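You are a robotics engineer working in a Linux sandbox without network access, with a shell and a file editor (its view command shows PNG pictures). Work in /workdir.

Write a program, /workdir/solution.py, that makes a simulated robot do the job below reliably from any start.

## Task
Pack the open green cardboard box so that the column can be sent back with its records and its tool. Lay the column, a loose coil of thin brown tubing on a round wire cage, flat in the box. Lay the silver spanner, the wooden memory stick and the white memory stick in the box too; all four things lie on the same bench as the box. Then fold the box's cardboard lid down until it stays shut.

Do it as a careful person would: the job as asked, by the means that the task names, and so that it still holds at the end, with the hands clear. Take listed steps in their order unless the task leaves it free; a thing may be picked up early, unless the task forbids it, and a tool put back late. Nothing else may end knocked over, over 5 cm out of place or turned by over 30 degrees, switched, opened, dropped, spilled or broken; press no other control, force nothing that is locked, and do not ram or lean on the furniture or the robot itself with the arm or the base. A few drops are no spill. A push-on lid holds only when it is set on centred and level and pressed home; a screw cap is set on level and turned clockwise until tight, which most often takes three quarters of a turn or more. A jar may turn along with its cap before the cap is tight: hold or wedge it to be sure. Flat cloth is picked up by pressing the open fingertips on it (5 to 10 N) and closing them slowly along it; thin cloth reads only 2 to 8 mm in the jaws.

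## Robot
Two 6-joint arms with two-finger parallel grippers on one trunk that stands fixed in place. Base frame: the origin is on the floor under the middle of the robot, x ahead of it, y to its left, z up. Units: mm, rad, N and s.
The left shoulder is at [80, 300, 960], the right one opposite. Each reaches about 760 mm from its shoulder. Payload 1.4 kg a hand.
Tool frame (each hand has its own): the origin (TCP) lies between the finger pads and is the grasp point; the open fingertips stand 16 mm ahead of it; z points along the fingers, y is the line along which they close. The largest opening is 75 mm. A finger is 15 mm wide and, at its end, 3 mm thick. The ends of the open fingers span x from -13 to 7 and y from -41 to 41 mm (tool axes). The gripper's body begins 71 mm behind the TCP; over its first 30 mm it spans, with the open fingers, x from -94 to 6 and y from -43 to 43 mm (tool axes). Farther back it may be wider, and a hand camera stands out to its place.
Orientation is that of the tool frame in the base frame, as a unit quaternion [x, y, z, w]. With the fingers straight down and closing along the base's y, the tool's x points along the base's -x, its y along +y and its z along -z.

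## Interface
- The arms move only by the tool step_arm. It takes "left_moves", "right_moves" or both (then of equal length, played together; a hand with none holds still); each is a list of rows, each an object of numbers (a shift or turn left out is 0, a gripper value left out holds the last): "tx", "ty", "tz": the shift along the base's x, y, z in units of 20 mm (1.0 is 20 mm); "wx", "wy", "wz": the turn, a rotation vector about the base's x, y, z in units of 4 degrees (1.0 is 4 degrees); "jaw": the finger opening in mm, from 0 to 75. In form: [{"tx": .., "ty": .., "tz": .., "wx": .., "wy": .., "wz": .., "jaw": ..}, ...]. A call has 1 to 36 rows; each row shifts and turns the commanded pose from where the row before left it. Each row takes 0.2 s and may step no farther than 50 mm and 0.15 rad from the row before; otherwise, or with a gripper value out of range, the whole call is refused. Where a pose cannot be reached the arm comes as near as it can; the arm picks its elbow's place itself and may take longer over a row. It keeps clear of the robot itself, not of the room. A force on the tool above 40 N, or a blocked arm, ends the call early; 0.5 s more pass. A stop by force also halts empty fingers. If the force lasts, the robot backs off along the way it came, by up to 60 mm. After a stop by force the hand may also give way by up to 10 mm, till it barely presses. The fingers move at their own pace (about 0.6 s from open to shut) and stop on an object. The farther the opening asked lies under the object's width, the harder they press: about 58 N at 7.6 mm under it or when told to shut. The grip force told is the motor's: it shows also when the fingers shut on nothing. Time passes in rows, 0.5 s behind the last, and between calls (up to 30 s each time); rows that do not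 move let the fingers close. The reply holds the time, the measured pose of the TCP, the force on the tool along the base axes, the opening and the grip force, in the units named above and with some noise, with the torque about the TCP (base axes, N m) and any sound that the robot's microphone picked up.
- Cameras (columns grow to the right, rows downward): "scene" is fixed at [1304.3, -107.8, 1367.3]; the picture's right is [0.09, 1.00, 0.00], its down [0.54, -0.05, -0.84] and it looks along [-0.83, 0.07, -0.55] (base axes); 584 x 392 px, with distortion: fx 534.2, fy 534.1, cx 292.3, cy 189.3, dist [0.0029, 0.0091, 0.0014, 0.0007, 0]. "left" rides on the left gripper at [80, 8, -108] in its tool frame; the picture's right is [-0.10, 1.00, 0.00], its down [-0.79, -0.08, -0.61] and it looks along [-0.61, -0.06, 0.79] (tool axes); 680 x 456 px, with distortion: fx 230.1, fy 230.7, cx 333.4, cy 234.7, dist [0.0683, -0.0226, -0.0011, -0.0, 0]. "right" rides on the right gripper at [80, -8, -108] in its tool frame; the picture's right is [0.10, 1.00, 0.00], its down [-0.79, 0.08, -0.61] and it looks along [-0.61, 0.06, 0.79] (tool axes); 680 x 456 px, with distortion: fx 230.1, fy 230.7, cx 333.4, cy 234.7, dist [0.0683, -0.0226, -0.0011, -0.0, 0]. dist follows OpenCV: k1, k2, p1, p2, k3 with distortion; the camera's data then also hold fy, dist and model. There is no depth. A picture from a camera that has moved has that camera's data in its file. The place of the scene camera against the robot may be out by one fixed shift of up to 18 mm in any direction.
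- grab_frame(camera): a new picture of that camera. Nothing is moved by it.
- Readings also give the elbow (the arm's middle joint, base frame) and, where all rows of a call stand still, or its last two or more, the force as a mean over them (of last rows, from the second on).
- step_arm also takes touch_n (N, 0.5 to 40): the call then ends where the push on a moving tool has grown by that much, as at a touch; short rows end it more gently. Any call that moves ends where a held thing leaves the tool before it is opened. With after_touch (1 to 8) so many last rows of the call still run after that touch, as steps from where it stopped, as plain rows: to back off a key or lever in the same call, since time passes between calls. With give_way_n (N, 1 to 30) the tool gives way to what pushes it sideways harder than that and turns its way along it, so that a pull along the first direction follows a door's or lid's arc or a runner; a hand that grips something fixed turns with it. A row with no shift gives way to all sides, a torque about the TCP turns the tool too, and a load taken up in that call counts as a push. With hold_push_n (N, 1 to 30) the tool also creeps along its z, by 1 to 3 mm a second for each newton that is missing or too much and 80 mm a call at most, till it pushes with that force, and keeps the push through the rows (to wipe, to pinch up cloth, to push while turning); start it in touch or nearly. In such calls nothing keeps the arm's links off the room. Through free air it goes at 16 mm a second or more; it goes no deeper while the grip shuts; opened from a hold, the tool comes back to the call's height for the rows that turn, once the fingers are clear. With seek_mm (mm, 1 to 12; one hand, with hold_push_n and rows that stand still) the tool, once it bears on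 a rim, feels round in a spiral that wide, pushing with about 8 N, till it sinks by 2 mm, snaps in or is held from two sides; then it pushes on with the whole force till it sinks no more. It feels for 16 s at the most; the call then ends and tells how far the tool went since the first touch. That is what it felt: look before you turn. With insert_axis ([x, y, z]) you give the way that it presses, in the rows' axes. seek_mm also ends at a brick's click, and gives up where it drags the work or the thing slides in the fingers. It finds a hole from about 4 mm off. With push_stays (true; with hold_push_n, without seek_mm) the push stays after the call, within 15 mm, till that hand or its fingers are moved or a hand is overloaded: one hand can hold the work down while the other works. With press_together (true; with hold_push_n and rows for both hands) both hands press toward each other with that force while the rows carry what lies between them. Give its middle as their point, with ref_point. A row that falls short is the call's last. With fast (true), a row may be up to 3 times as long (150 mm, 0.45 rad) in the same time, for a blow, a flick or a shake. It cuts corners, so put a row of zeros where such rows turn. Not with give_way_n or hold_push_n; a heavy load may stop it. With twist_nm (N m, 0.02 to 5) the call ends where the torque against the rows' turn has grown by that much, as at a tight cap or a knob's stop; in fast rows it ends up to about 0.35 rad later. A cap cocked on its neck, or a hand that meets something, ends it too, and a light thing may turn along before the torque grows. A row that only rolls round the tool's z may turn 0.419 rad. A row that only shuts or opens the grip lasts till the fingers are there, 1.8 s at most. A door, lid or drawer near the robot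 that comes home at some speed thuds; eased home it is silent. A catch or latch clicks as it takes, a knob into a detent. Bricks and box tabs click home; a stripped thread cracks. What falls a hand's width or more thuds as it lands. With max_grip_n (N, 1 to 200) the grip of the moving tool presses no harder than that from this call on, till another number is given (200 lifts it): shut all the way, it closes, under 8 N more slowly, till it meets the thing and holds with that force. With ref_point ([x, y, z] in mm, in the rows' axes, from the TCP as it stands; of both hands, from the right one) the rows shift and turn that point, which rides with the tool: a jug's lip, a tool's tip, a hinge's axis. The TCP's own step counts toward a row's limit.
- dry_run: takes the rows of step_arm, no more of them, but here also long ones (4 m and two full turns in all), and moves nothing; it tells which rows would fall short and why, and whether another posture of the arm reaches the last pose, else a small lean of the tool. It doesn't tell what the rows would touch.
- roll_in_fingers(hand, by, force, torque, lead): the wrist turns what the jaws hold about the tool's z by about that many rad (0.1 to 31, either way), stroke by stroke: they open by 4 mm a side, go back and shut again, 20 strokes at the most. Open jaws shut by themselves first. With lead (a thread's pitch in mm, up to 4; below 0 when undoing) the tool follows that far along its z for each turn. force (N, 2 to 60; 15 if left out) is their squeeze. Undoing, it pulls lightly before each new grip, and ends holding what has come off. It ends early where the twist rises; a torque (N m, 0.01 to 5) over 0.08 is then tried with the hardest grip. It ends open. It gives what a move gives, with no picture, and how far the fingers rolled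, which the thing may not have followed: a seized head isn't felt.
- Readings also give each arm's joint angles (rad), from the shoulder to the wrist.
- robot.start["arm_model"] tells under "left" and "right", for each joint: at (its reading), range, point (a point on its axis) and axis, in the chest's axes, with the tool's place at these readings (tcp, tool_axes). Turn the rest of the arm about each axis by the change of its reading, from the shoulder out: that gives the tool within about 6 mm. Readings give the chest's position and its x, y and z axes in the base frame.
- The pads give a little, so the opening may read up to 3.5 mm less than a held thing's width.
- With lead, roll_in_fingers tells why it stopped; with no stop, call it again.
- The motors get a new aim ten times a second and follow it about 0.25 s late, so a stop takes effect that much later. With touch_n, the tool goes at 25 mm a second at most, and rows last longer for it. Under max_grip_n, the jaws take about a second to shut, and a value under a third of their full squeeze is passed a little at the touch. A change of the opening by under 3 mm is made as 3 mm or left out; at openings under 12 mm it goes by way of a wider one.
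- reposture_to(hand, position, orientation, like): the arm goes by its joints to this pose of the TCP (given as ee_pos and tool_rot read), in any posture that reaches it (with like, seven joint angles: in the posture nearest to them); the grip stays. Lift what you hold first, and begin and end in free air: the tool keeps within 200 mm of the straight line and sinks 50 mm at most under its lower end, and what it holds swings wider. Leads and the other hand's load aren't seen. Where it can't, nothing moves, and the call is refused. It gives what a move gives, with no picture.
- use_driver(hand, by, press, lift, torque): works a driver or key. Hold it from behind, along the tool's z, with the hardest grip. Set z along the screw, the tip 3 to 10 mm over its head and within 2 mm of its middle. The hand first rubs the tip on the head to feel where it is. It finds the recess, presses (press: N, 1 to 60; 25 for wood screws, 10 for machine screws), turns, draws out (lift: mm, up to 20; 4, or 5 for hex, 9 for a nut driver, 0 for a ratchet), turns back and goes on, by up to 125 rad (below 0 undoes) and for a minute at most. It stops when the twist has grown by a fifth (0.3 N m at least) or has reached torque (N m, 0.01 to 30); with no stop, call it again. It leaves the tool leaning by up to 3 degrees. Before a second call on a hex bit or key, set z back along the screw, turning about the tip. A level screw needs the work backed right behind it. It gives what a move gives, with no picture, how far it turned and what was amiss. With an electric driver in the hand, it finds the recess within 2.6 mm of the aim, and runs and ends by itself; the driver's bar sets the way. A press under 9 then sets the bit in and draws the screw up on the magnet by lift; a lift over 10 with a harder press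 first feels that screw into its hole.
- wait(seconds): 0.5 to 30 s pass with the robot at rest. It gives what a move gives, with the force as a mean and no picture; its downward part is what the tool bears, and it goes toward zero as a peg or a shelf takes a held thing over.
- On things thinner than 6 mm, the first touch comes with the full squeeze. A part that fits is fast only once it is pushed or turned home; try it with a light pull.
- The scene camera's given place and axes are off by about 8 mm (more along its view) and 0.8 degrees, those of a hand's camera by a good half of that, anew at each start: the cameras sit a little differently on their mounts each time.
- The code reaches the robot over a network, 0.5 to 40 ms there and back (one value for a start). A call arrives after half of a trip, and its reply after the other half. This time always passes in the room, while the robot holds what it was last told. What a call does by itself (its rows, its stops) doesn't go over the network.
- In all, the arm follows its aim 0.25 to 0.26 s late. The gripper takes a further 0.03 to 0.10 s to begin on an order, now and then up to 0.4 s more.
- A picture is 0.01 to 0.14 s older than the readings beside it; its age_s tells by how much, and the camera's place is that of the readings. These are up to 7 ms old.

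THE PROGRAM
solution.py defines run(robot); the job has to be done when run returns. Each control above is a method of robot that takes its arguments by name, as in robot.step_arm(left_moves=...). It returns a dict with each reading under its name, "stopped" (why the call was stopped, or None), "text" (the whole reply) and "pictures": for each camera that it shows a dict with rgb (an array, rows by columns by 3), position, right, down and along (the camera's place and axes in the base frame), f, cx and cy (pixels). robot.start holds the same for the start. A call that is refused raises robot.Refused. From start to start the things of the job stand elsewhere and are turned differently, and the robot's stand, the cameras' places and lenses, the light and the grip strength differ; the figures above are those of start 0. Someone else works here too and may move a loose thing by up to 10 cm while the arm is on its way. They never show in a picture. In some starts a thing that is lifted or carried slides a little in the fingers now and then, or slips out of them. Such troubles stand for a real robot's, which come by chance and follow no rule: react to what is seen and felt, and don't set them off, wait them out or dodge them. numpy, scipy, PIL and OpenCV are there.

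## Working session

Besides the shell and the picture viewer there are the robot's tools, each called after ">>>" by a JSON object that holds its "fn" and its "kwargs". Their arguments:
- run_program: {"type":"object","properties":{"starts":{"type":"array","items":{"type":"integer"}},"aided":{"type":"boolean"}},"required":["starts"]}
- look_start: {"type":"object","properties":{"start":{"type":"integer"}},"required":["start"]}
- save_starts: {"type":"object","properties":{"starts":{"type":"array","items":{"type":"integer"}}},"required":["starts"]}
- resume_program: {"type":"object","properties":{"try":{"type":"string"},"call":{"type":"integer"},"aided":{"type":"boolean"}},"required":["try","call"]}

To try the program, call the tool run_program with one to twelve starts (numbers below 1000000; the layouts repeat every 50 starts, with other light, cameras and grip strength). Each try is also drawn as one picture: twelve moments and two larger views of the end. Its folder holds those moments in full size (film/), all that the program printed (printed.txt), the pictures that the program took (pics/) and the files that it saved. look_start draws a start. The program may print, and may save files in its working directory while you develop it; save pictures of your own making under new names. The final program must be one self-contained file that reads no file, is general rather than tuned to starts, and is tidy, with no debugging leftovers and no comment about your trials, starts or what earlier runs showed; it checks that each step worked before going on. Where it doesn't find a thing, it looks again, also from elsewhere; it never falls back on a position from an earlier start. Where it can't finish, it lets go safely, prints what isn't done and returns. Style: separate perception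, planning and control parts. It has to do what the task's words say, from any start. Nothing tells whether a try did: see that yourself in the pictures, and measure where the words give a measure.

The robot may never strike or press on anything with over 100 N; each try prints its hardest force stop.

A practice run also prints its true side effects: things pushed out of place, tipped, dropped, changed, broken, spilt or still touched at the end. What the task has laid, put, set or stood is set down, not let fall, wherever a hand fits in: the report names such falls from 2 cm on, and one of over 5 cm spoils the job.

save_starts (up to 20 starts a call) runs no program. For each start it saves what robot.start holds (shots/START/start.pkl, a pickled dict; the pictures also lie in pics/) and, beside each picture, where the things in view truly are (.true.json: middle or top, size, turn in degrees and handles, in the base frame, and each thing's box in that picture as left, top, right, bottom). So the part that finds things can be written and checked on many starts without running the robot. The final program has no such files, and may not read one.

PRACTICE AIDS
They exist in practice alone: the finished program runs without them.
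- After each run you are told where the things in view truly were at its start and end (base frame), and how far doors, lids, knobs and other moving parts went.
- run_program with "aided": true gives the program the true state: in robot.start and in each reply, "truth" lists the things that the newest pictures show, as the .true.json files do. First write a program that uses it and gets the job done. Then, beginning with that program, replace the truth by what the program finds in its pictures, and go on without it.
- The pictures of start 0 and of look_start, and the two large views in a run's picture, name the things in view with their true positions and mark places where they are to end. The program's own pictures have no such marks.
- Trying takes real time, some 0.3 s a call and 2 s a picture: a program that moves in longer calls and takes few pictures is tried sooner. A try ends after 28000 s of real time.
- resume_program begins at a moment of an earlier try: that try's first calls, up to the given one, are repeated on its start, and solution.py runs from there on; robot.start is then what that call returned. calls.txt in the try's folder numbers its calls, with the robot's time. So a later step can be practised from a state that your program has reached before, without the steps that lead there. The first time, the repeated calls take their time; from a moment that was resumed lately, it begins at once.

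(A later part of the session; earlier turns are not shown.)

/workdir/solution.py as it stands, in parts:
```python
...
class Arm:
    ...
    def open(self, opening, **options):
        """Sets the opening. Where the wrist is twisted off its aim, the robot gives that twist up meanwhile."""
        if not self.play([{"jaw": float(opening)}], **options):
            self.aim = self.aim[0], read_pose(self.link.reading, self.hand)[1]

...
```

View /workdir/view/inbox0.png

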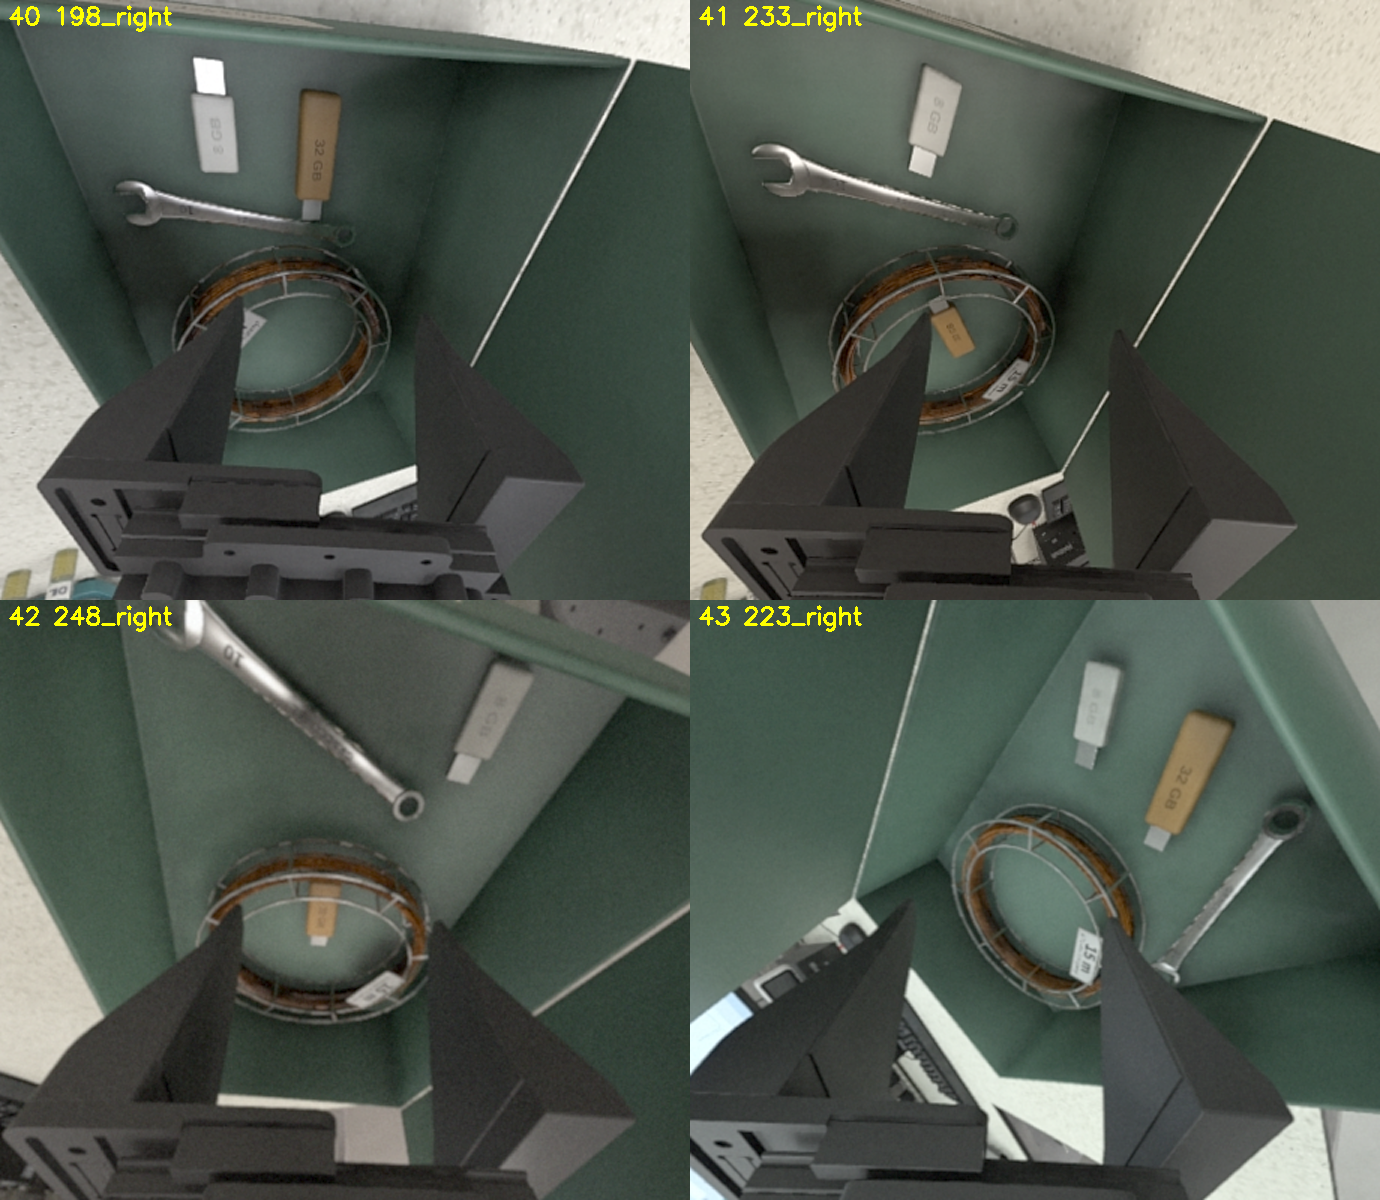

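View /workdir/view/inbox1.png

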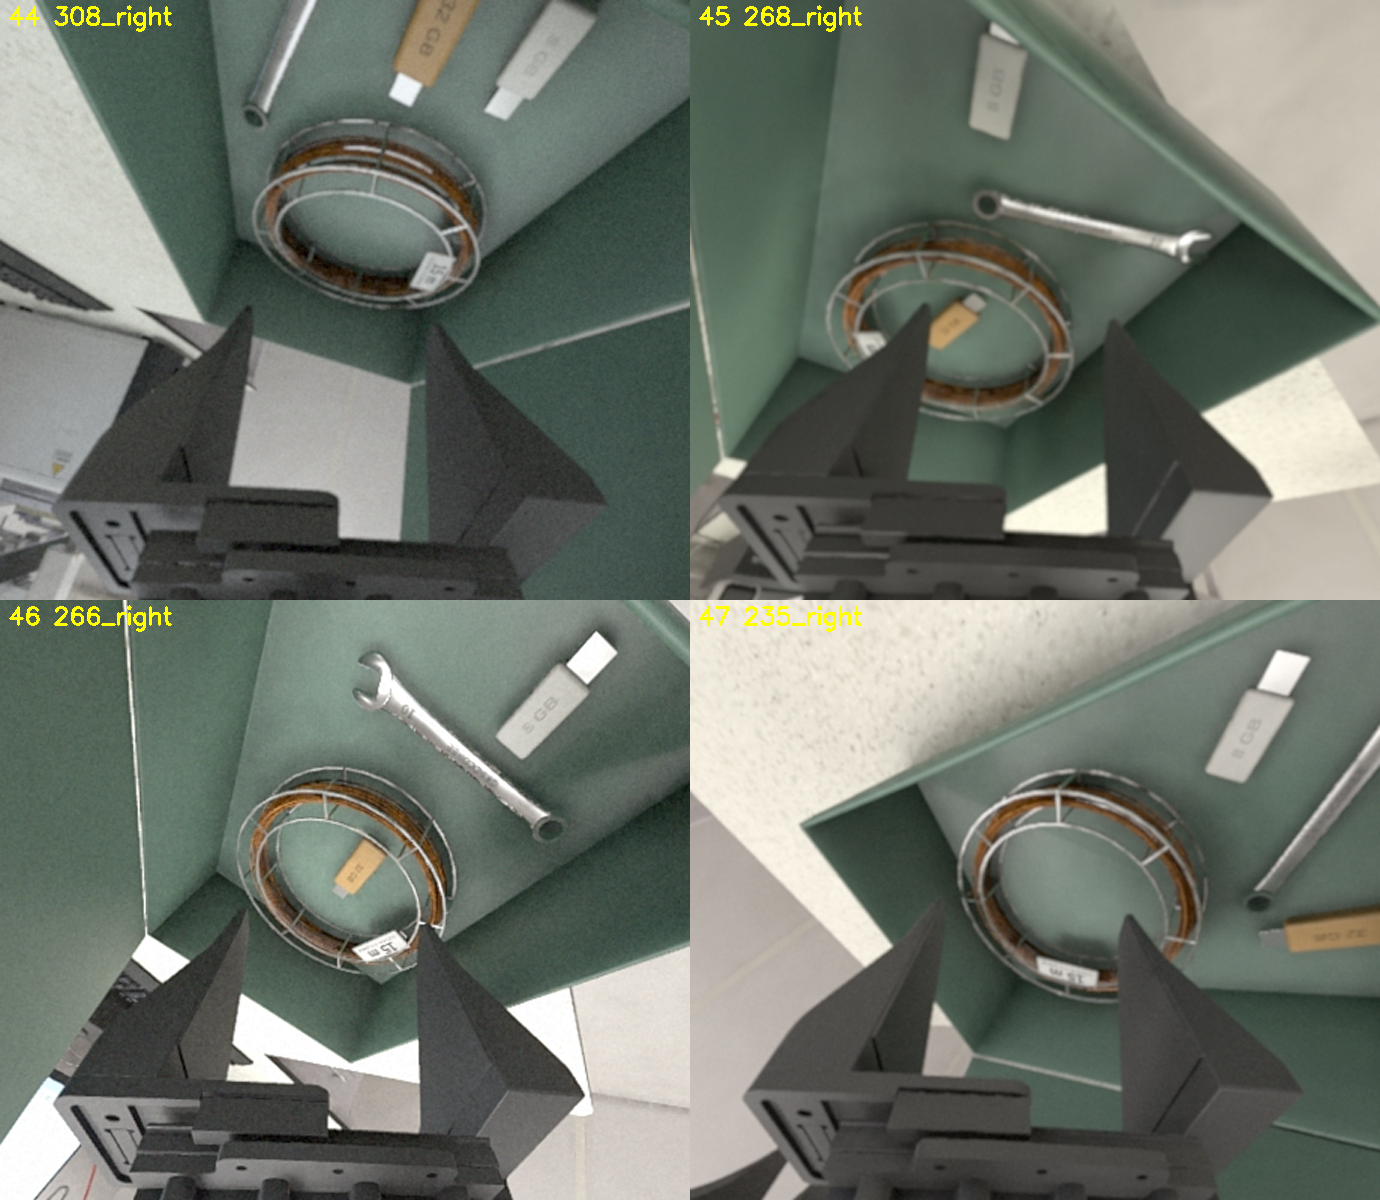

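View /workdir/view/inbox2.png

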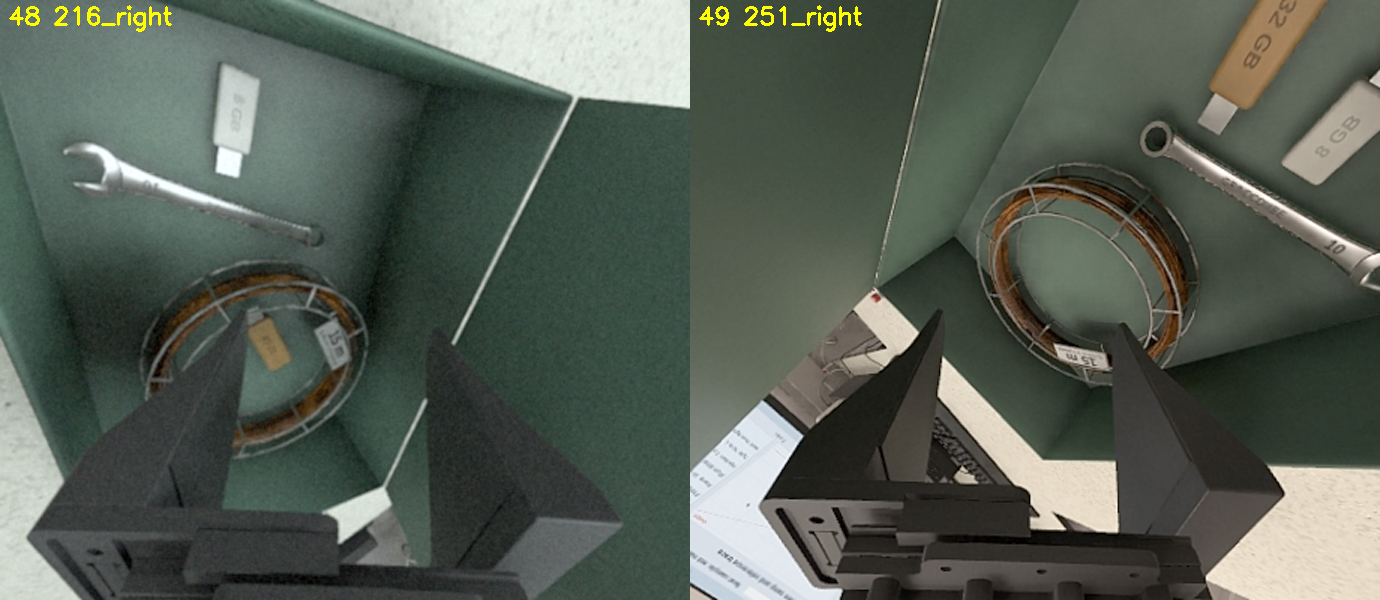

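```bash
cd /workdir; python - <<'EOF'
import glob, cv2, numpy as np
tiles=[]
for s in range(40,50):
    f=sorted(glob.glob(f'runs/055_start{s}/film/*.png'))[-1]
    im=cv2.imread(f); im=cv2.resize(im,(400,int(400*im.shape[0]/im.shape[1])),interpolation=cv2.INTER_AREA)
    cv2.putText(im,str(s),(8,24),cv2.FONT_HERSHEY_SIMPLEX,0.8,(0,255,255),2)
    tiles.append(im)
tiles+=[np.zeros_like(tiles[0])]*2
cv2.imwrite('view/ends.png',np.vstack([np.hstack(tiles[4*k:4*k+4]) for k in range(3)]))
EOF
cmp solution.py runs/055_start49/solution.py && echo same; for s in 44 46 49; do echo "== $s"; cat runs/055_start$s/printed.txt; done; grep -v "step_arm$\|grab_frame$" runs/055_start49/calls.txt | head; ls runs/055_start49/pics/*_right.png | xargs -n1 basename | tr '\n' ' '; echo; ls runs/055_start46/pics/*_right.png | xargs -n1 basename | tr '\n' ' '
```

```text
same
== 44
Setback: a place is out of the right arm's reach
Setback: the fingers have missed the spanner
Setback: the white memory stick lies less handily than it did
The box is packed and shut.
== 46
Setback: the spanner has slipped out
Setback: the spanner has slipped out
The box is packed and shut.
== 49
Setback: the right arm was stopped in row 1 (right hand): the held thing left the tool; the commanded pose is now the measured one
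The box is packed and shut.
000_right.png 002_right.png 017_right.png 020_right.png 026_right.png 076_right.png 100_right.png 103_right.png 126_right.png 129_right.png 132_right.png 147_right.png 162_right.png 165_right.png 172_right.png 175_right.png 191_right.png 209_right.png 212_right.png 217_right.png 220_right.png 234_right.png 251_right.png 
000_right.png 002_right.png 018_right.png 022_right.png 027_right.png 031_right.png 034_right.png 095_right.png 100_right.png 103_right.png 120_right.png 134_right.png 145_right.png 148_right.png 164_right.png 180_right.png 183_right.png 188_right.png 191_right.png 205_right.png 219_right.png 222_right.png 229_right.png 232_right.png 235_right.png 253_right.png 266_right.png 293_right.png 
```

View /workdir/view/ends.png

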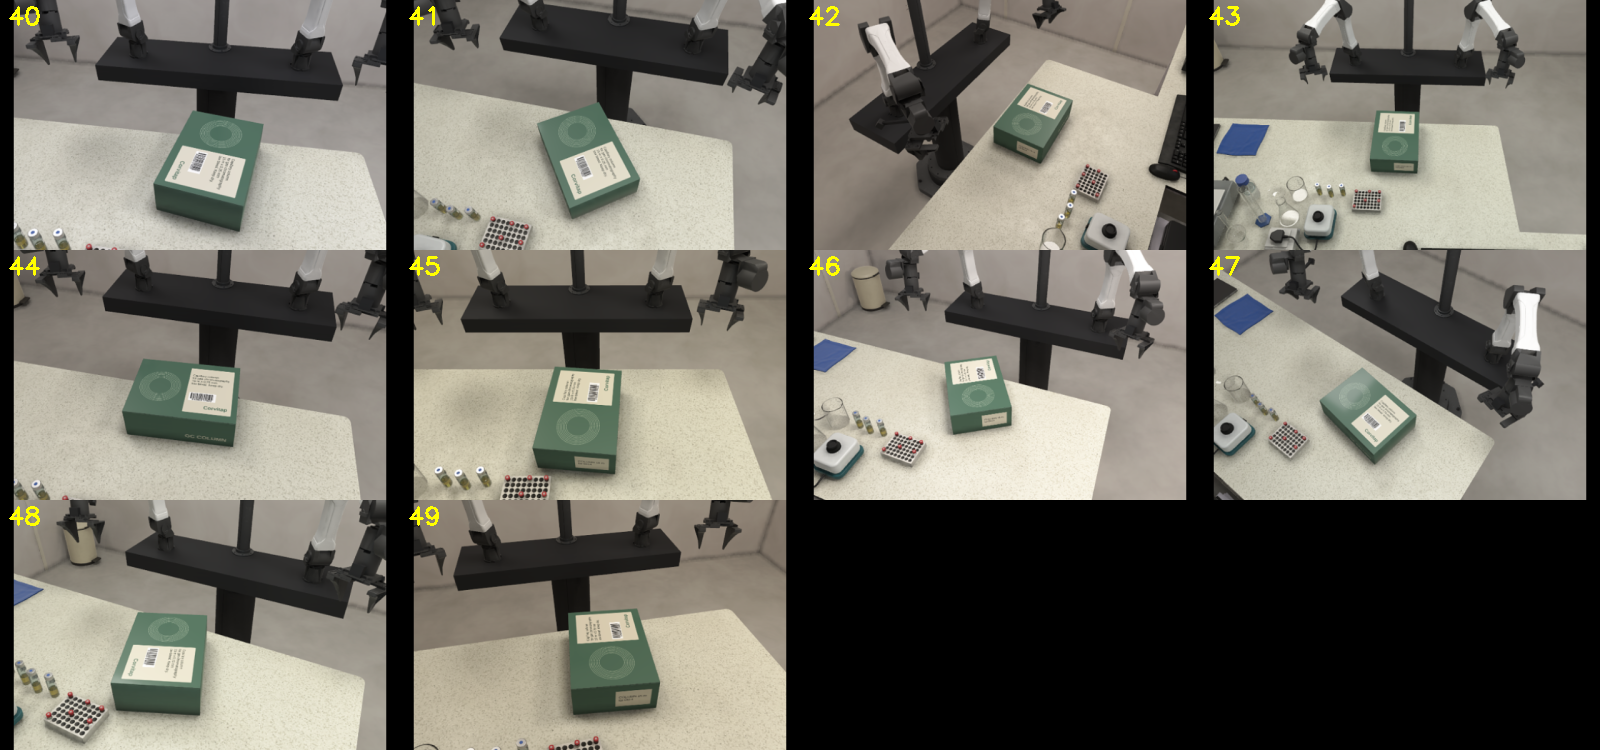

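```bash
cd /workdir; python - <<'EOF'
import cv2, numpy as np
def row(s,names):
    t=[]
    for n in names:
        im=cv2.imread(f'runs/055_start{s}/pics/{n:03d}_right.png'); im=cv2.resize(im,(340,228),interpolation=cv2.INTER_AREA)
        cv2.putText(im,f'{s}:{n}',(6,20),cv2.FONT_HERSHEY_SIMPLEX,0.6,(0,255,255),2); t.append(im)
    return np.hstack(t)
cv2.imwrite('view/slips.png',np.vstack([row(49,[100,103,126,129,132]),row(49,[147,162,165,172,175]),row(46,[100,103,120,134,145]),row(46,[148,164,180,183,188])]))
EOF
sed -n 100,130p runs/055_start49/calls.txt | tr '\n' ';'; echo; sed -n 100,150p runs/055_start46/calls.txt | tr '\n' ';'; echo; grep -n "has slipped out" -B12 -A3 solution.py | head -120
```

```text
100 181.4 s step_arm;101 182.6 s step_arm;102 183.5 s step_arm;103 184.2 s step_arm;104 185.2 s step_arm;105 186.1 s step_arm;106 188.6 s step_arm;107 190.5 s step_arm;108 194.3 s step_arm;109 194.3 s grab_frame;110 194.3 s grab_frame;111 194.4 s grab_frame;112 202.3 s step_arm;113 202.3 s grab_frame;114 202.3 s grab_frame;115 205.6 s step_arm;116 205.6 s grab_frame;117 205.6 s grab_frame;118 206.6 s step_arm;119 207.5 s step_arm;120 208.8 s step_arm;121 209.7 s step_arm;122 210.7 s step_arm;123 211.6 s step_arm;124 212.7 s step_arm;125 213.8 s step_arm;126 213.8 s grab_frame;127 221.0 s step_arm;128 222.5 s step_arm;129 226.6 s step_arm;130 226.6 s grab_frame;
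100 167.4 s step_arm;101 170.8 s step_arm;102 173.1 s step_arm;103 173.1 s grab_frame;104 173.2 s grab_frame;105 174.0 s step_arm;106 175.0 s step_arm;107 178.6 s step_arm;108 181.1 s step_arm;109 183.8 s step_arm;110 187.0 s step_arm;111 191.5 s step_arm;112 198.8 s step_arm;113 201.0 s step_arm;114 201.0 s grab_frame;115 201.1 s grab_frame;116 201.2 s grab_frame;117 208.3 s step_arm;118 208.4 s grab_frame;119 208.4 s grab_frame;120 215.0 s step_arm;121 215.0 s grab_frame;122 215.1 s grab_frame;123 224.3 s step_arm;124 227.0 s step_arm;125 227.0 s grab_frame;126 227.1 s grab_frame;127 229.9 s step_arm;128 230.0 s grab_frame;129 230.1 s grab_frame;130 231.1 s step_arm;131 232.0 s step_arm;132 233.3 s step_arm;133 234.3 s step_arm;134 235.2 s step_arm;135 236.3 s step_arm;136 237.6 s step_arm;137 238.7 s step_arm;138 238.7 s grab_frame;139 245.7 s step_arm;140 248.5 s step_arm;141 251.6 s step_arm;142 253.3 s step_arm;143 253.4 s grab_frame;144 253.4 s grab_frame;145 255.6 s step_arm;146 256.5 s step_arm;147 257.4 s step_arm;148 258.8 s step_arm;149 259.5 s step_arm;150 260.5 s step_arm;
2245-        if arm.jaw < EMPTY_JAW:
2246-            raise Setback(f"the fingers have missed the {kind.name}")
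2247-        self.loads[hand] = Load(kind, hold, pose, plan.lay, slot)
2248-        del self.things[kind]
2249-        if not 0.7 * kind.grip_width < arm.jaw < kind.grip_width + 5:
2250-            self.release(hand)
2251-            raise Setback(f"the fingers have not got a good hold of the {kind.name}")
2252-        arm.glide(hover(pose), 8)
2253-        self.check_grip(hand)
2254-
2255-    def check_grip(self, hand):
2256-        if self.arms[hand].jaw < EMPTY_JAW:
2257:            raise Setback(f"the {self.loads[hand].kind.name} has slipped out")
2258-
2259-    def lay(self, hand):
2260-        arm, load = self.arms[hand], self.loads[hand]
```

View /workdir/view/slips.png

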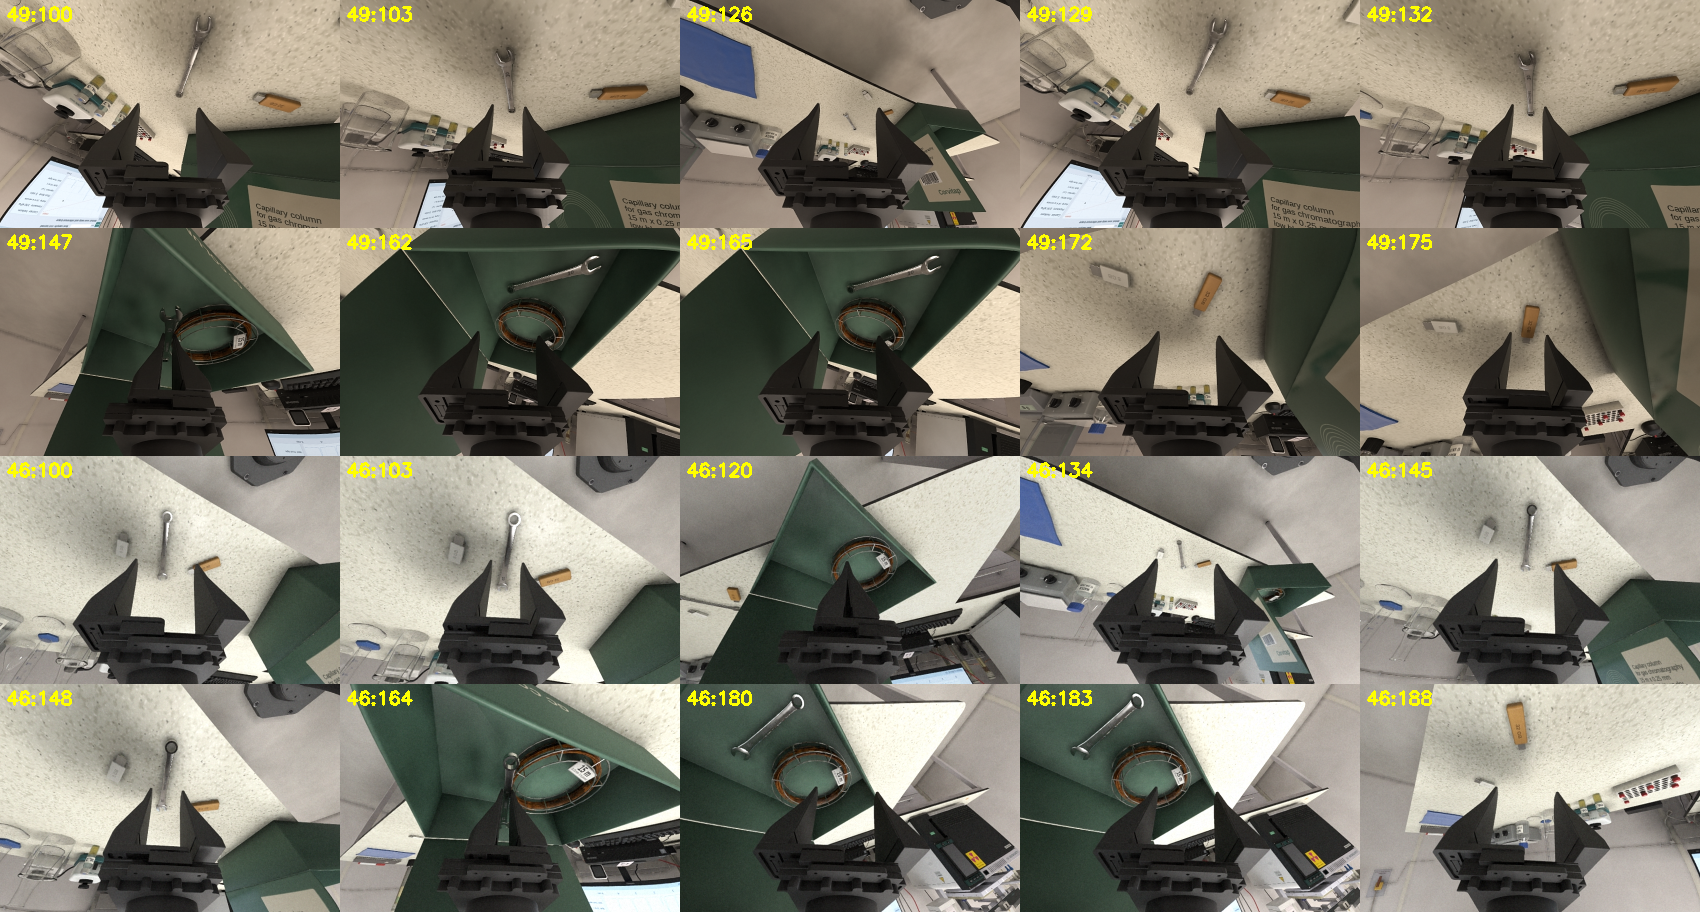

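```bash
cd /workdir; sed -n 2215,2352p solution.py; for n in 103 120 134; do python - <<EOF
import json
print($n, json.load(open('/workdir/runs/055_start46/pics/${n}_right.json'))['position'])
EOF
done; ls runs/055_start46/pics | sed -n '/^10[0-9]/,/^150/p' | grep png | tr '\n' ' '
```

```text
        kinematics = self.arms[hand].kinematics
        plan = first = plan_transfer(kinematics, self.world, kind, self.rng, slot)
        for again in (False, True):
            before = self.things[kind]
            if not self.inspect(kind, 110, hand, kinematics.inverse(*hover(grasp_pose(before, plan.grasp)[0], 2))[0]):
                raise Setback(f"the {kind.name} is not where it was seen")
            thing = self.things[kind]
            plan = plan_transfer(kinematics, self.world, kind, self.rng, slot, plan)
            if plan.cost > first.cost + 15:
                raise Setback(f"the {kind.name} lies less handily than it did")
            self.reach(hand, hover(grasp_pose(thing, plan.grasp)[0]), grasp_opening(thing, plan.grasp))
            views = [self.look_at_scene(), self.look_from(hand)]
            error = misplacement(thing, views, self.world.without(kind), self.rng)
            if error is not None:
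                across = turn(2, plan.grasp[0] - grasp_skew(thing, plan.grasp))[:, 1]   # this is seen best from here
                self.things[kind] = replace(thing, centre=thing.centre + across * (across @ error))
            if error is not None or (again and np.linalg.norm(thing.centre - before.centre) < 10):
                return plan
        raise Setback(f"the {kind.name} keeps being moved")

    def pick(self, hand, kind, slot):
        arm, plan = self.arms[hand], self.aim_at(hand, kind, slot)
        pose, hold = grasp_pose(self.things[kind], plan.grasp)
        arm.glide(hover(pose))
        if kind is COLUMN:
            arm.glide(pose)
            arm.settle()
        else:
            arm.touch_down(pose, 6)
        arm.grip(kind.grip_force)
        if arm.jaw < EMPTY_JAW:
            raise Setback(f"the fingers have missed the {kind.name}")
        self.loads[hand] = Load(kind, hold, pose, plan.lay, slot)
        del self.things[kind]
        if not 0.7 * kind.grip_width < arm.jaw < kind.grip_width + 5:
            self.release(hand)
            raise Setback(f"the fingers have not got a good hold of the {kind.name}")
        arm.glide(hover(pose), 8)
        self.check_grip(hand)

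    def check_grip(self, hand):
        if self.arms[hand].jaw < EMPTY_JAW:
            raise Setback(f"the {self.loads[hand].kind.name} has slipped out")

    def lay(self, hand):
        arm, load = self.arms[hand], self.loads[hand]
        self.look_at_scene()
        self.check_open()
        load.lay = plan_lay(arm.kinematics, self.world, load, self.rng)
        views = self.approach(hand, hover(lay_pose(self.box, load.kind, load.hold, load.lay)[0]))
        self.check_grip(hand)
        self.follow_packed(views)
        if load.kind is COLUMN:
            load.hold = column_hold(views, arm.pose, load.hold)
        load.lay = plan_lay(arm.kinematics, self.world, load, self.rng)
        load.tried += (load.lay,)
        self.set_down(hand, lay_pose(self.box, load.kind, load.hold, load.lay)[0])

    def set_down(self, hand, pose):
        arm = self.arms[hand]
        self.reach(hand, hover(pose))
        self.check_grip(hand)
        arm.touch_down(pose, 3)
        self.release(hand, set_down=arm.jaw > EMPTY_JAW)
        arm.glide(hover(pose))

    def put_load_back(self):
        for hand, load in list(self.loads.items()):
            self.set_down(hand, load.source)

    # ---- the box and its lid

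    def slide_box(self, goal):
        if np.hypot(goal.x - self.box.x, goal.y - self.box.y) > 15 or abs(goal.yaw - self.box.yaw) > 5 * DEG:
            for leg in plan_legs(self.kinematics, self.world, goal, self.rng)[0]:
                self.slide_leg(*leg)

    def slide_leg(self, hand, grip, goal):
        arm, before = self.arms[hand], self.box
        self.approach(hand, chained(self.box.frame, grip), SLIDE_OPENING)
        self.reach(hand, chained(self.box.frame, grip), SLIDE_OPENING)
        arm.settle()
        try:
            arm.grip(WALL_GRIP_FORCE)
            frames = [between(self.box, goal, share).frame for share in np.linspace(0, 1, 30)[1:]]
            arm.follow(arm.kinematics.inverse(*chained(tuple(map(np.array, zip(*frames))), grip))[0], SLOW)
            arm.settle()
        finally:
            arm.open(SLIDE_OPENING)
            self.handled = [between(before, replace(goal, lid=before.lid), share) for share in (1, 0.5, 0)]
            self.look_at_scene()
        if np.hypot(goal.x - self.box.x, goal.y - self.box.y) > 30 or abs(goal.yaw - self.box.yaw) > 12 * DEG:
            raise Setback("the box has not come along")

    def put_box_back(self):
        for _ in range(2):                      # the second time for what the first has left
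            self.look_at_scene()
            self.slide_box(self.world.home)

    def swing_lid(self, angle):
        before = self.box
        plans = {hand: plan_swing(arm.kinematics, self.world, angle, self.rng) for hand, arm in self.arms.items()}
        hand = min(plans, key=lambda each: plans[each][1])
        arm, choice = self.arms[hand], plans[hand][0]
        _, pose, jaw = swing_steps(self.box, angle, choice, 2)[0]
        self.approach(hand, backed_off(pose), jaw)
        _, poses, jaws = zip(*swing_steps(self.box, angle, choice, 40))
        self.reach(hand, backed_off(poses[0]), jaw)
        try:
            arm.glide(poses[0])
            arm.follow(arm.kinematics.inverse(*map(np.array, zip(*poses)))[0], 9, jaws)
            arm.settle()
        finally:
            arm.glide(backed_off(arm.goal_pose))
            self.handled = [replace(before, lid=angle if angle > before.lid else 0), before]
            self.look_at_scene()
        if abs(self.box.lid - angle) > 12 * DEG:
            raise Setback("the lid has not come along")

    def shut_lid(self):
        self.look_at_scene()
        if not self.box.shut:
            self.swing_lid(LID_LET_GO)
        for hand in HANDS:
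            self.park(hand)
        self.look_at_scene()
        if self.box.lid > 4 * DEG:
            raise Setback("the lid stands ajar")


def run(robot):
    job = Job(robot)
    try:
        job.run()
        print("The box is packed and shut.", *job.remarks)
    except Unfinished as reason:
        job.give_up()
        print(f"Not finished, as {reason}:", "; ".join(job.to_do))
103 [430.7, -433.3, 905.1]
120 [335.4, 60.5, 993.0]
134 [237.0, -495.4, 1055.6]
100_right.png 102_scene.png 103_right.png 114_scene.png 119_scene.png 120_right.png 132_scene.png 133_left.png 134_right.png 136_scene.png 137_left.png 139_scene.png 140_left.png 144_scene.png 145_right.png 147_scene.png 148_right.png 157_scene.png 163_scene.png 164_right.png 179_scene.png 180_right.png 181_scene.png 182_left.png 183_right.png 187_scene.png 188_right.png 190_scene.png 191_right.png 200_scene.png 204_scene.png 205_right.png 218_scene.png 219_right.png 220_scene.png 221_left.png 222_right.png 228_scene.png 229_right.png 231_scene.png 232_right.png 234_scene.png 235_right.png 248_scene.png 252_scene.png 253_right.png 265_scene.png 266_right.png 267_scene.png 271_scene.png 272_left.png 286_scene.png 287_scene.png 288_scene.png 292_scene.png 293_right.png 312_scene.png 315_scene.png 
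```

```bash
cd /workdir; grep -n "class Job" solution.py; sed -n '/^class Job/,/def aim_at/p' solution.py | grep -n "" | sed -n 1,400p | grep -n -i "setback" | head -40; sed -n '/    def attempt/,/^    def [a-z_]*(/p' solution.py; sed -n '/    def recover/,/^    def [a-z_]*(/p' solution.py
```

```text
1939:class Job:
41:41:            except (Setback, ValueError) as setback:        # the latter from a fit or a plan that had nothing to go on
42:42:                reason = str(setback)
43:43:                print("Setback:", reason)
76:76:            raise Setback("the box is not to be seen")
173:173:            raise Setback(f"the {kind.name} is not to be found")
183:183:            raise Setback(f"there is no free way for the {hand} arm")
197:197:            raise Setback(f"a place is out of the {hand} arm's reach")
206:206:            raise Setback("the box has been moved")
216:216:        """After a setback: notes what has left the fingers, and gets the empty hands out of the way."""
218:218:            with suppress(Setback):
236:236:                raise Setback(f"the {kind.name} is not to be found")
242:242:                raise Setback(f"the {kind.name} is not where it was seen")
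261:261:            raise Setback(f"the {kind.name} is not seen lying in the box")
    def recover(self):
        """After a setback: notes what has left the fingers, and gets the empty hands out of the way."""
        for hand, arm in self.arms.items():
            with suppress(Setback):
                if hand in self.loads:          # fingers that have just lost their load are still shutting
                    arm.grip(self.loads[hand].kind.grip_force)
                    if arm.jaw < EMPTY_JAW:
                        self.release(hand)
                if arm.pose[0][2] < FLOOR_Z + CAGE_HEIGHT + 2 * FINGER_TIP:
                    arm.glide(hover(arm.goal_pose))
                if hand not in self.loads:
                    self.park(hand)

    # ---- the things

    def pack(self, kind):
```

```bash
cd /workdir; sed -n '/^class Job/,$p' solution.py | sed -n 1,150p
```

```text
class Job:
    def __init__(self, robot):
        self.rng = np.random.default_rng(0)
        self.link, self.eyes = Link(robot), Eyes(robot.start)
        self.arms = {hand: Arm(hand, self.link, self.eyes.calibration) for hand in HANDS}
        self.front = 500.0                      # the x of the bench's edge; beyond the hands until it is seen
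        self.things, self.loads = {}, {}        # things that lie somewhere, by kind; things that are held, by hand
        self.mistaken = []                      # things that a close look did not find
        self.left_in_box = {}                   # for kinds that left the fingers in the box: whether they were set down
        self.handled = []                       # poses that the box may have come to since a hand last handled it
        self.home = None                        # the box as it stood when it was surveyed
        self.to_do = [f"the {kind.name} is not in the box" for kind in KINDS] + ["the lid is not shut"]
        self.remarks = []

    def run(self):
        self.persist(self.survey)
        for kind in KINDS[1:]:
            if kind not in self.things or self.things[kind].likeness < PLAIN_LIKENESS:
                self.persist(self.locate, kind)
        for kind in KINDS:
            self.persist(self.pack, kind)
            self.to_do.pop(0)
        try:
            self.persist(self.put_box_back)
        except Unfinished as reason:
            self.remarks.append(f"The box is not back in its place, as {reason}.")
        self.persist(self.shut_lid)
        self.to_do.pop(0)

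    def give_up(self):
        """Leaves nothing in the hands, the box in its place and the arms out of the way."""
        for step in (self.put_load_back, self.put_box_back):
            with suppress(Unfinished):
                self.persist(step)
        self.recover()

    def persist(self, step, *arguments):
        for _ in range(ATTEMPTS):
            try:
                return step(*arguments)
            except (Setback, ValueError) as setback:        # the latter from a fit or a plan that had nothing to go on
                reason = str(setback)
                print("Setback:", reason)
                self.recover()
        raise Unfinished(reason)

    # ---- what is where

    @property
    def box(self):
        return self.eyes.box

    @property
    def kinematics(self):
        return {hand: arm.kinematics for hand, arm in self.arms.items()}

    @property
    def world(self):
        box, first = self.box, self.home or self.box
        home = Box(first.x, first.y, box.yaw + wrap(first.yaw - box.yaw), box.lid)
        return World(box, list(self.things.values()), self.front, home)

    def body(self, hand, *jaws):
        other, load = self.arms[OTHER[hand]], self.loads.get(hand)
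        other_balls = arm_balls(other.kinematics, other.angles, WHOLE_HAND)
        return Body(self.arms[hand].kinematics, self.world, jaws, load and load.balls, other_balls)

    def view(self, camera, picture=None):
        loads = {hand: load.balls for hand, load in self.loads.items()}
        return self.eyes.view(camera, picture or self.link.picture(camera), self.link.reading, loads)

    def look_at_scene(self):
        """A view from the fixed camera, by which the box is followed."""
        view, before = self.view("scene"), self.world
        if not self.eyes.track_box(view, self.handled):
            raise Setback("the box is not to be seen")
        self.things, self.handled = {thing.kind: thing for thing in before.with_box(self.box).things}, []
        return view

    def look_from(self, hand):
        view = self.view(hand)
        self.eyes.follow_box(view)
        return view

    def spot(self, kind, views, area):
        """Looks for a thing in views; whether it was found."""
        world = self.world.without(kind)
        world.things += [thing for thing in self.mistaken if thing.kind is kind]
        thing = find_thing(kind, views, world, area, self.rng)
        if thing is not None:
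            self.things[kind] = thing
        return thing is not None

    def spot_near(self, kind, views, reach):
        return self.spot(kind, views, around(self.things[kind].centre, reach + kind.size[0] / 2))

    def follow_packed(self, views):
        """Notes what has plainly been moved within the box. Small shifts are the errors of the views."""
        for kind, before in list(self.things.items()):
            if self.box.holds(before.centre) and self.spot_near(kind, views, MOVED_AT_MOST):
                now = self.things[kind].centre
                if np.linalg.norm(now - before.centre) < 25 or not self.box.holds(now):
                    self.things[kind] = before

    def survey(self):
        """Finds the box, learns from it how the arms and cameras truly stand, and finds the things."""
        views, first = [self.view(hand) for hand in HANDS], {hand: arm.angles for hand, arm in self.arms.items()}
        for hand in HANDS:
            self.park(hand)
        views.insert(0, self.look_at_scene())
        for view in views[1:]:
            self.eyes.follow_box(view)
        self.front = bench_front(views, self.box)
        for hand, arm in self.arms.items():
            earlier = [first[hand]]
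            while len(earlier) < 3 or (len(earlier) < 6 and self.eyes.calibration.doubt(hand, arm.read_angles) > 2.5):
                points = self.box.world(corners(*[(-half, half) for half in BOX_HALF], [RIM_Z + 8]))
                views.append(self.peer(hand, points, 330, 30 * DEG, earlier=earlier))
                earlier.append(arm.angles)
            self.park(hand)
        views[0] = self.look_at_scene()
        self.home = self.box
        for view in views:
            view.pose = self.eyes.calibration.camera_pose(view)
        self.front = bench_front(views, self.box)
        for kind in SEEK_ORDER:
            self.spot(kind, views, work_area(self.front))

    def peer(self, hand, points, distance, steepness=55 * DEG, near=None, earlier=()):
        """Brings a hand's camera to where it sees the points, and gives its view."""
        arm, calibration = self.arms[hand], self.eyes.calibration
        self.park(OTHER[hand])
        mount, near = calibration.mount(hand, calibration.mean), arm.angles if near is None else near
        goal = plan_look(self.body(hand, WIDE_OPEN), mount, points, distance, steepness, near, earlier, self.rng)
        self.travel(hand, goal, WIDE_OPEN)
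        self.look_at_scene()
        return self.look_from(hand)

    def inspect(self, kind, reach, hand=None, near=None):
        """Whether a close look, or one from another side, finds a thing within reach of where it should be."""
        thing, earlier = self.things[kind], []
        hand = hand or ("left" if thing.centre[1] > 0 else "right")
        points = thing_balls(kind)[:, :3] @ thing.frame[1].T + thing.centre + 5 * UP
        for distance in (170, 220):
            view = self.peer(hand, points, distance + kind.size[0] / 3, near=near, earlier=earlier)
            if self.spot_near(kind, [view], reach):
                return True
            earlier.append(self.arms[hand].angles)
        self.mistaken.append(self.things.pop(kind))
        return False
```

```bash
cd /workdir; grep -n "EMPTY_JAW =" solution.py; sed -n '/    def grip(self/,/^    def [a-z_]*(self[^g]*$/p' solution.py | head -30; sed -n '/    def pack(self/,/    def aim_at/p' solution.py; sed -n 112,135p runs/055_start46/calls.txt | tr '\n' ';'; python - <<'EOF'
import cv2, numpy as np
t=[]
for n in (102,114,119,132):
    im=cv2.imread(f'/workdir/runs/055_start46/pics/{n:03d}_scene.png'); im=cv2.resize(im,None,fx=1.3,fy=1.3,interpolation=cv2.INTER_CUBIC)
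    cv2.putText(im,str(n),(6,24),cv2.FONT_HERSHEY_SIMPLEX,0.8,(0,255,255),2); t.append(im)
cv2.imwrite('/workdir/view/s46.png',np.vstack([np.hstack(t[:2]),np.hstack(t[2:])]))
EOF
```

```text
1925:WALL_GRIP_FORCE, EMPTY_JAW = 30.0, 1.2
    def grip(self, force):
        self.open(0, max_grip_n=force)


# ======================================================================================
# The job
# ======================================================================================

ATTEMPTS = 6
WALL_GRIP_FORCE, EMPTY_JAW = 30.0, 1.2
MOVED_AT_MOST = 120.0                   # so far from where it was last seen is a thing looked for first
PLAIN_LIKENESS = 0.58                   # what is seen less plainly gets a close look before the box is moved for it
HOPELESS = 70.0                         # the cost of a stage from which on the hand does not fit in
SIDES, OTHER = {"left": 1, "right": -1}, {"left": "right", "right": "left"}
SEEK_ORDER = (COLUMN, WOODEN_STICK, SPANNER, WHITE_STICK)       # the plainest first: what is known is not mistaken
LOOKOUTS = ((420, 130), (620, 330), (400, 400), (680, 130), (560, 500))     # x, and y toward the hand's side
WHOLE_HAND = np.array([(-10, 0, -15, 45), (-44, 0, -80, 65), (-44, 0, -150, 45), (70, 0, -114, 35)], float)


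class Unfinished(Exception):
    """The job cannot be finished."""


class Job:
    def __init__(self, robot):
    def pack(self, kind):
        """Gets a thing to lie in the box, from wherever it is. One that fell in is laid anew if it can be taken."""
        if not self.loads:
            if not self.seek(kind):
                if kind in self.left_in_box:
                    return self.remarks.append(f"The {kind.name} went into the box, but it is hidden there.")
                raise Setback(f"the {kind.name} is not to be found")
            inside = self.box.holds(self.things[kind].centre)
            if inside and self.left_in_box.get(kind):
                return self.check_packed(kind)
            self.check_open()
            if (inside or self.things[kind].likeness < PLAIN_LIKENESS) and not self.inspect(kind, 40):
                raise Setback(f"the {kind.name} is not where it was seen")
            slots = column_slots(self.kinematics, self.world, self.rng) if kind is COLUMN else {None: 0}
            stage = plan_stage(self.kinematics, self.world, kind, slots, self.rng)
            if inside and stage.cost > HOPELESS:
                return self.remarks.append(f"The {kind.name} fell into the box and lies where no hand fits in.")
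            if stage.box.lid > self.box.lid + 5 * DEG:
                self.swing_lid(stage.box.lid)
            self.slide_box(stage.box)
            self.pick(stage.hand, kind, stage.slot)
        hand, = self.loads
        self.lay(hand)
        return self.check_packed(kind, hand)

    def check_open(self):
        if self.box.shut:
            raise Unfinished("the lid has fallen shut")

    def check_packed(self, kind, hand=None):
        if not (self.inspect(kind, 40, hand) and self.box.holds(self.things[kind].centre)):
            raise Setback(f"the {kind.name} is not seen lying in the box")

    def release(self, hand, set_down=False):
        """Opens the fingers, and takes their load to lie below where it last was."""
        arm, load = self.arms[hand], self.loads.pop(hand)
        centre, rot = chained(arm.pose, load.hold)
        inside = self.box.holds(centre)
        centre[2] = (FLOOR_Z if inside else BENCH_Z) + load.kind.size[2] / 2
        self.things[load.kind] = Thing(load.kind, centre, np.arctan2(rot[1, 0], rot[0, 0]))
        self.left_in_box.pop(load.kind, None)
        if inside:
            self.left_in_box[load.kind] = set_down
        arm.open(min(max(arm.jaw, load.kind.grip_width) + RELEASE, WIDE_OPEN))

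    def aim_at(self, hand, kind, slot):
112 198.8 s step_arm;113 201.0 s step_arm;114 201.0 s grab_frame;115 201.1 s grab_frame;116 201.2 s grab_frame;117 208.3 s step_arm;118 208.4 s grab_frame;119 208.4 s grab_frame;120 215.0 s step_arm;121 215.0 s grab_frame;122 215.1 s grab_frame;123 224.3 s step_arm;124 227.0 s step_arm;125 227.0 s grab_frame;126 227.1 s grab_frame;127 229.9 s step_arm;128 230.0 s grab_frame;129 230.1 s grab_frame;130 231.1 s step_arm;131 232.0 s step_arm;132 233.3 s step_arm;133 234.3 s step_arm;134 235.2 s step_arm;135 236.3 s step_arm;
```

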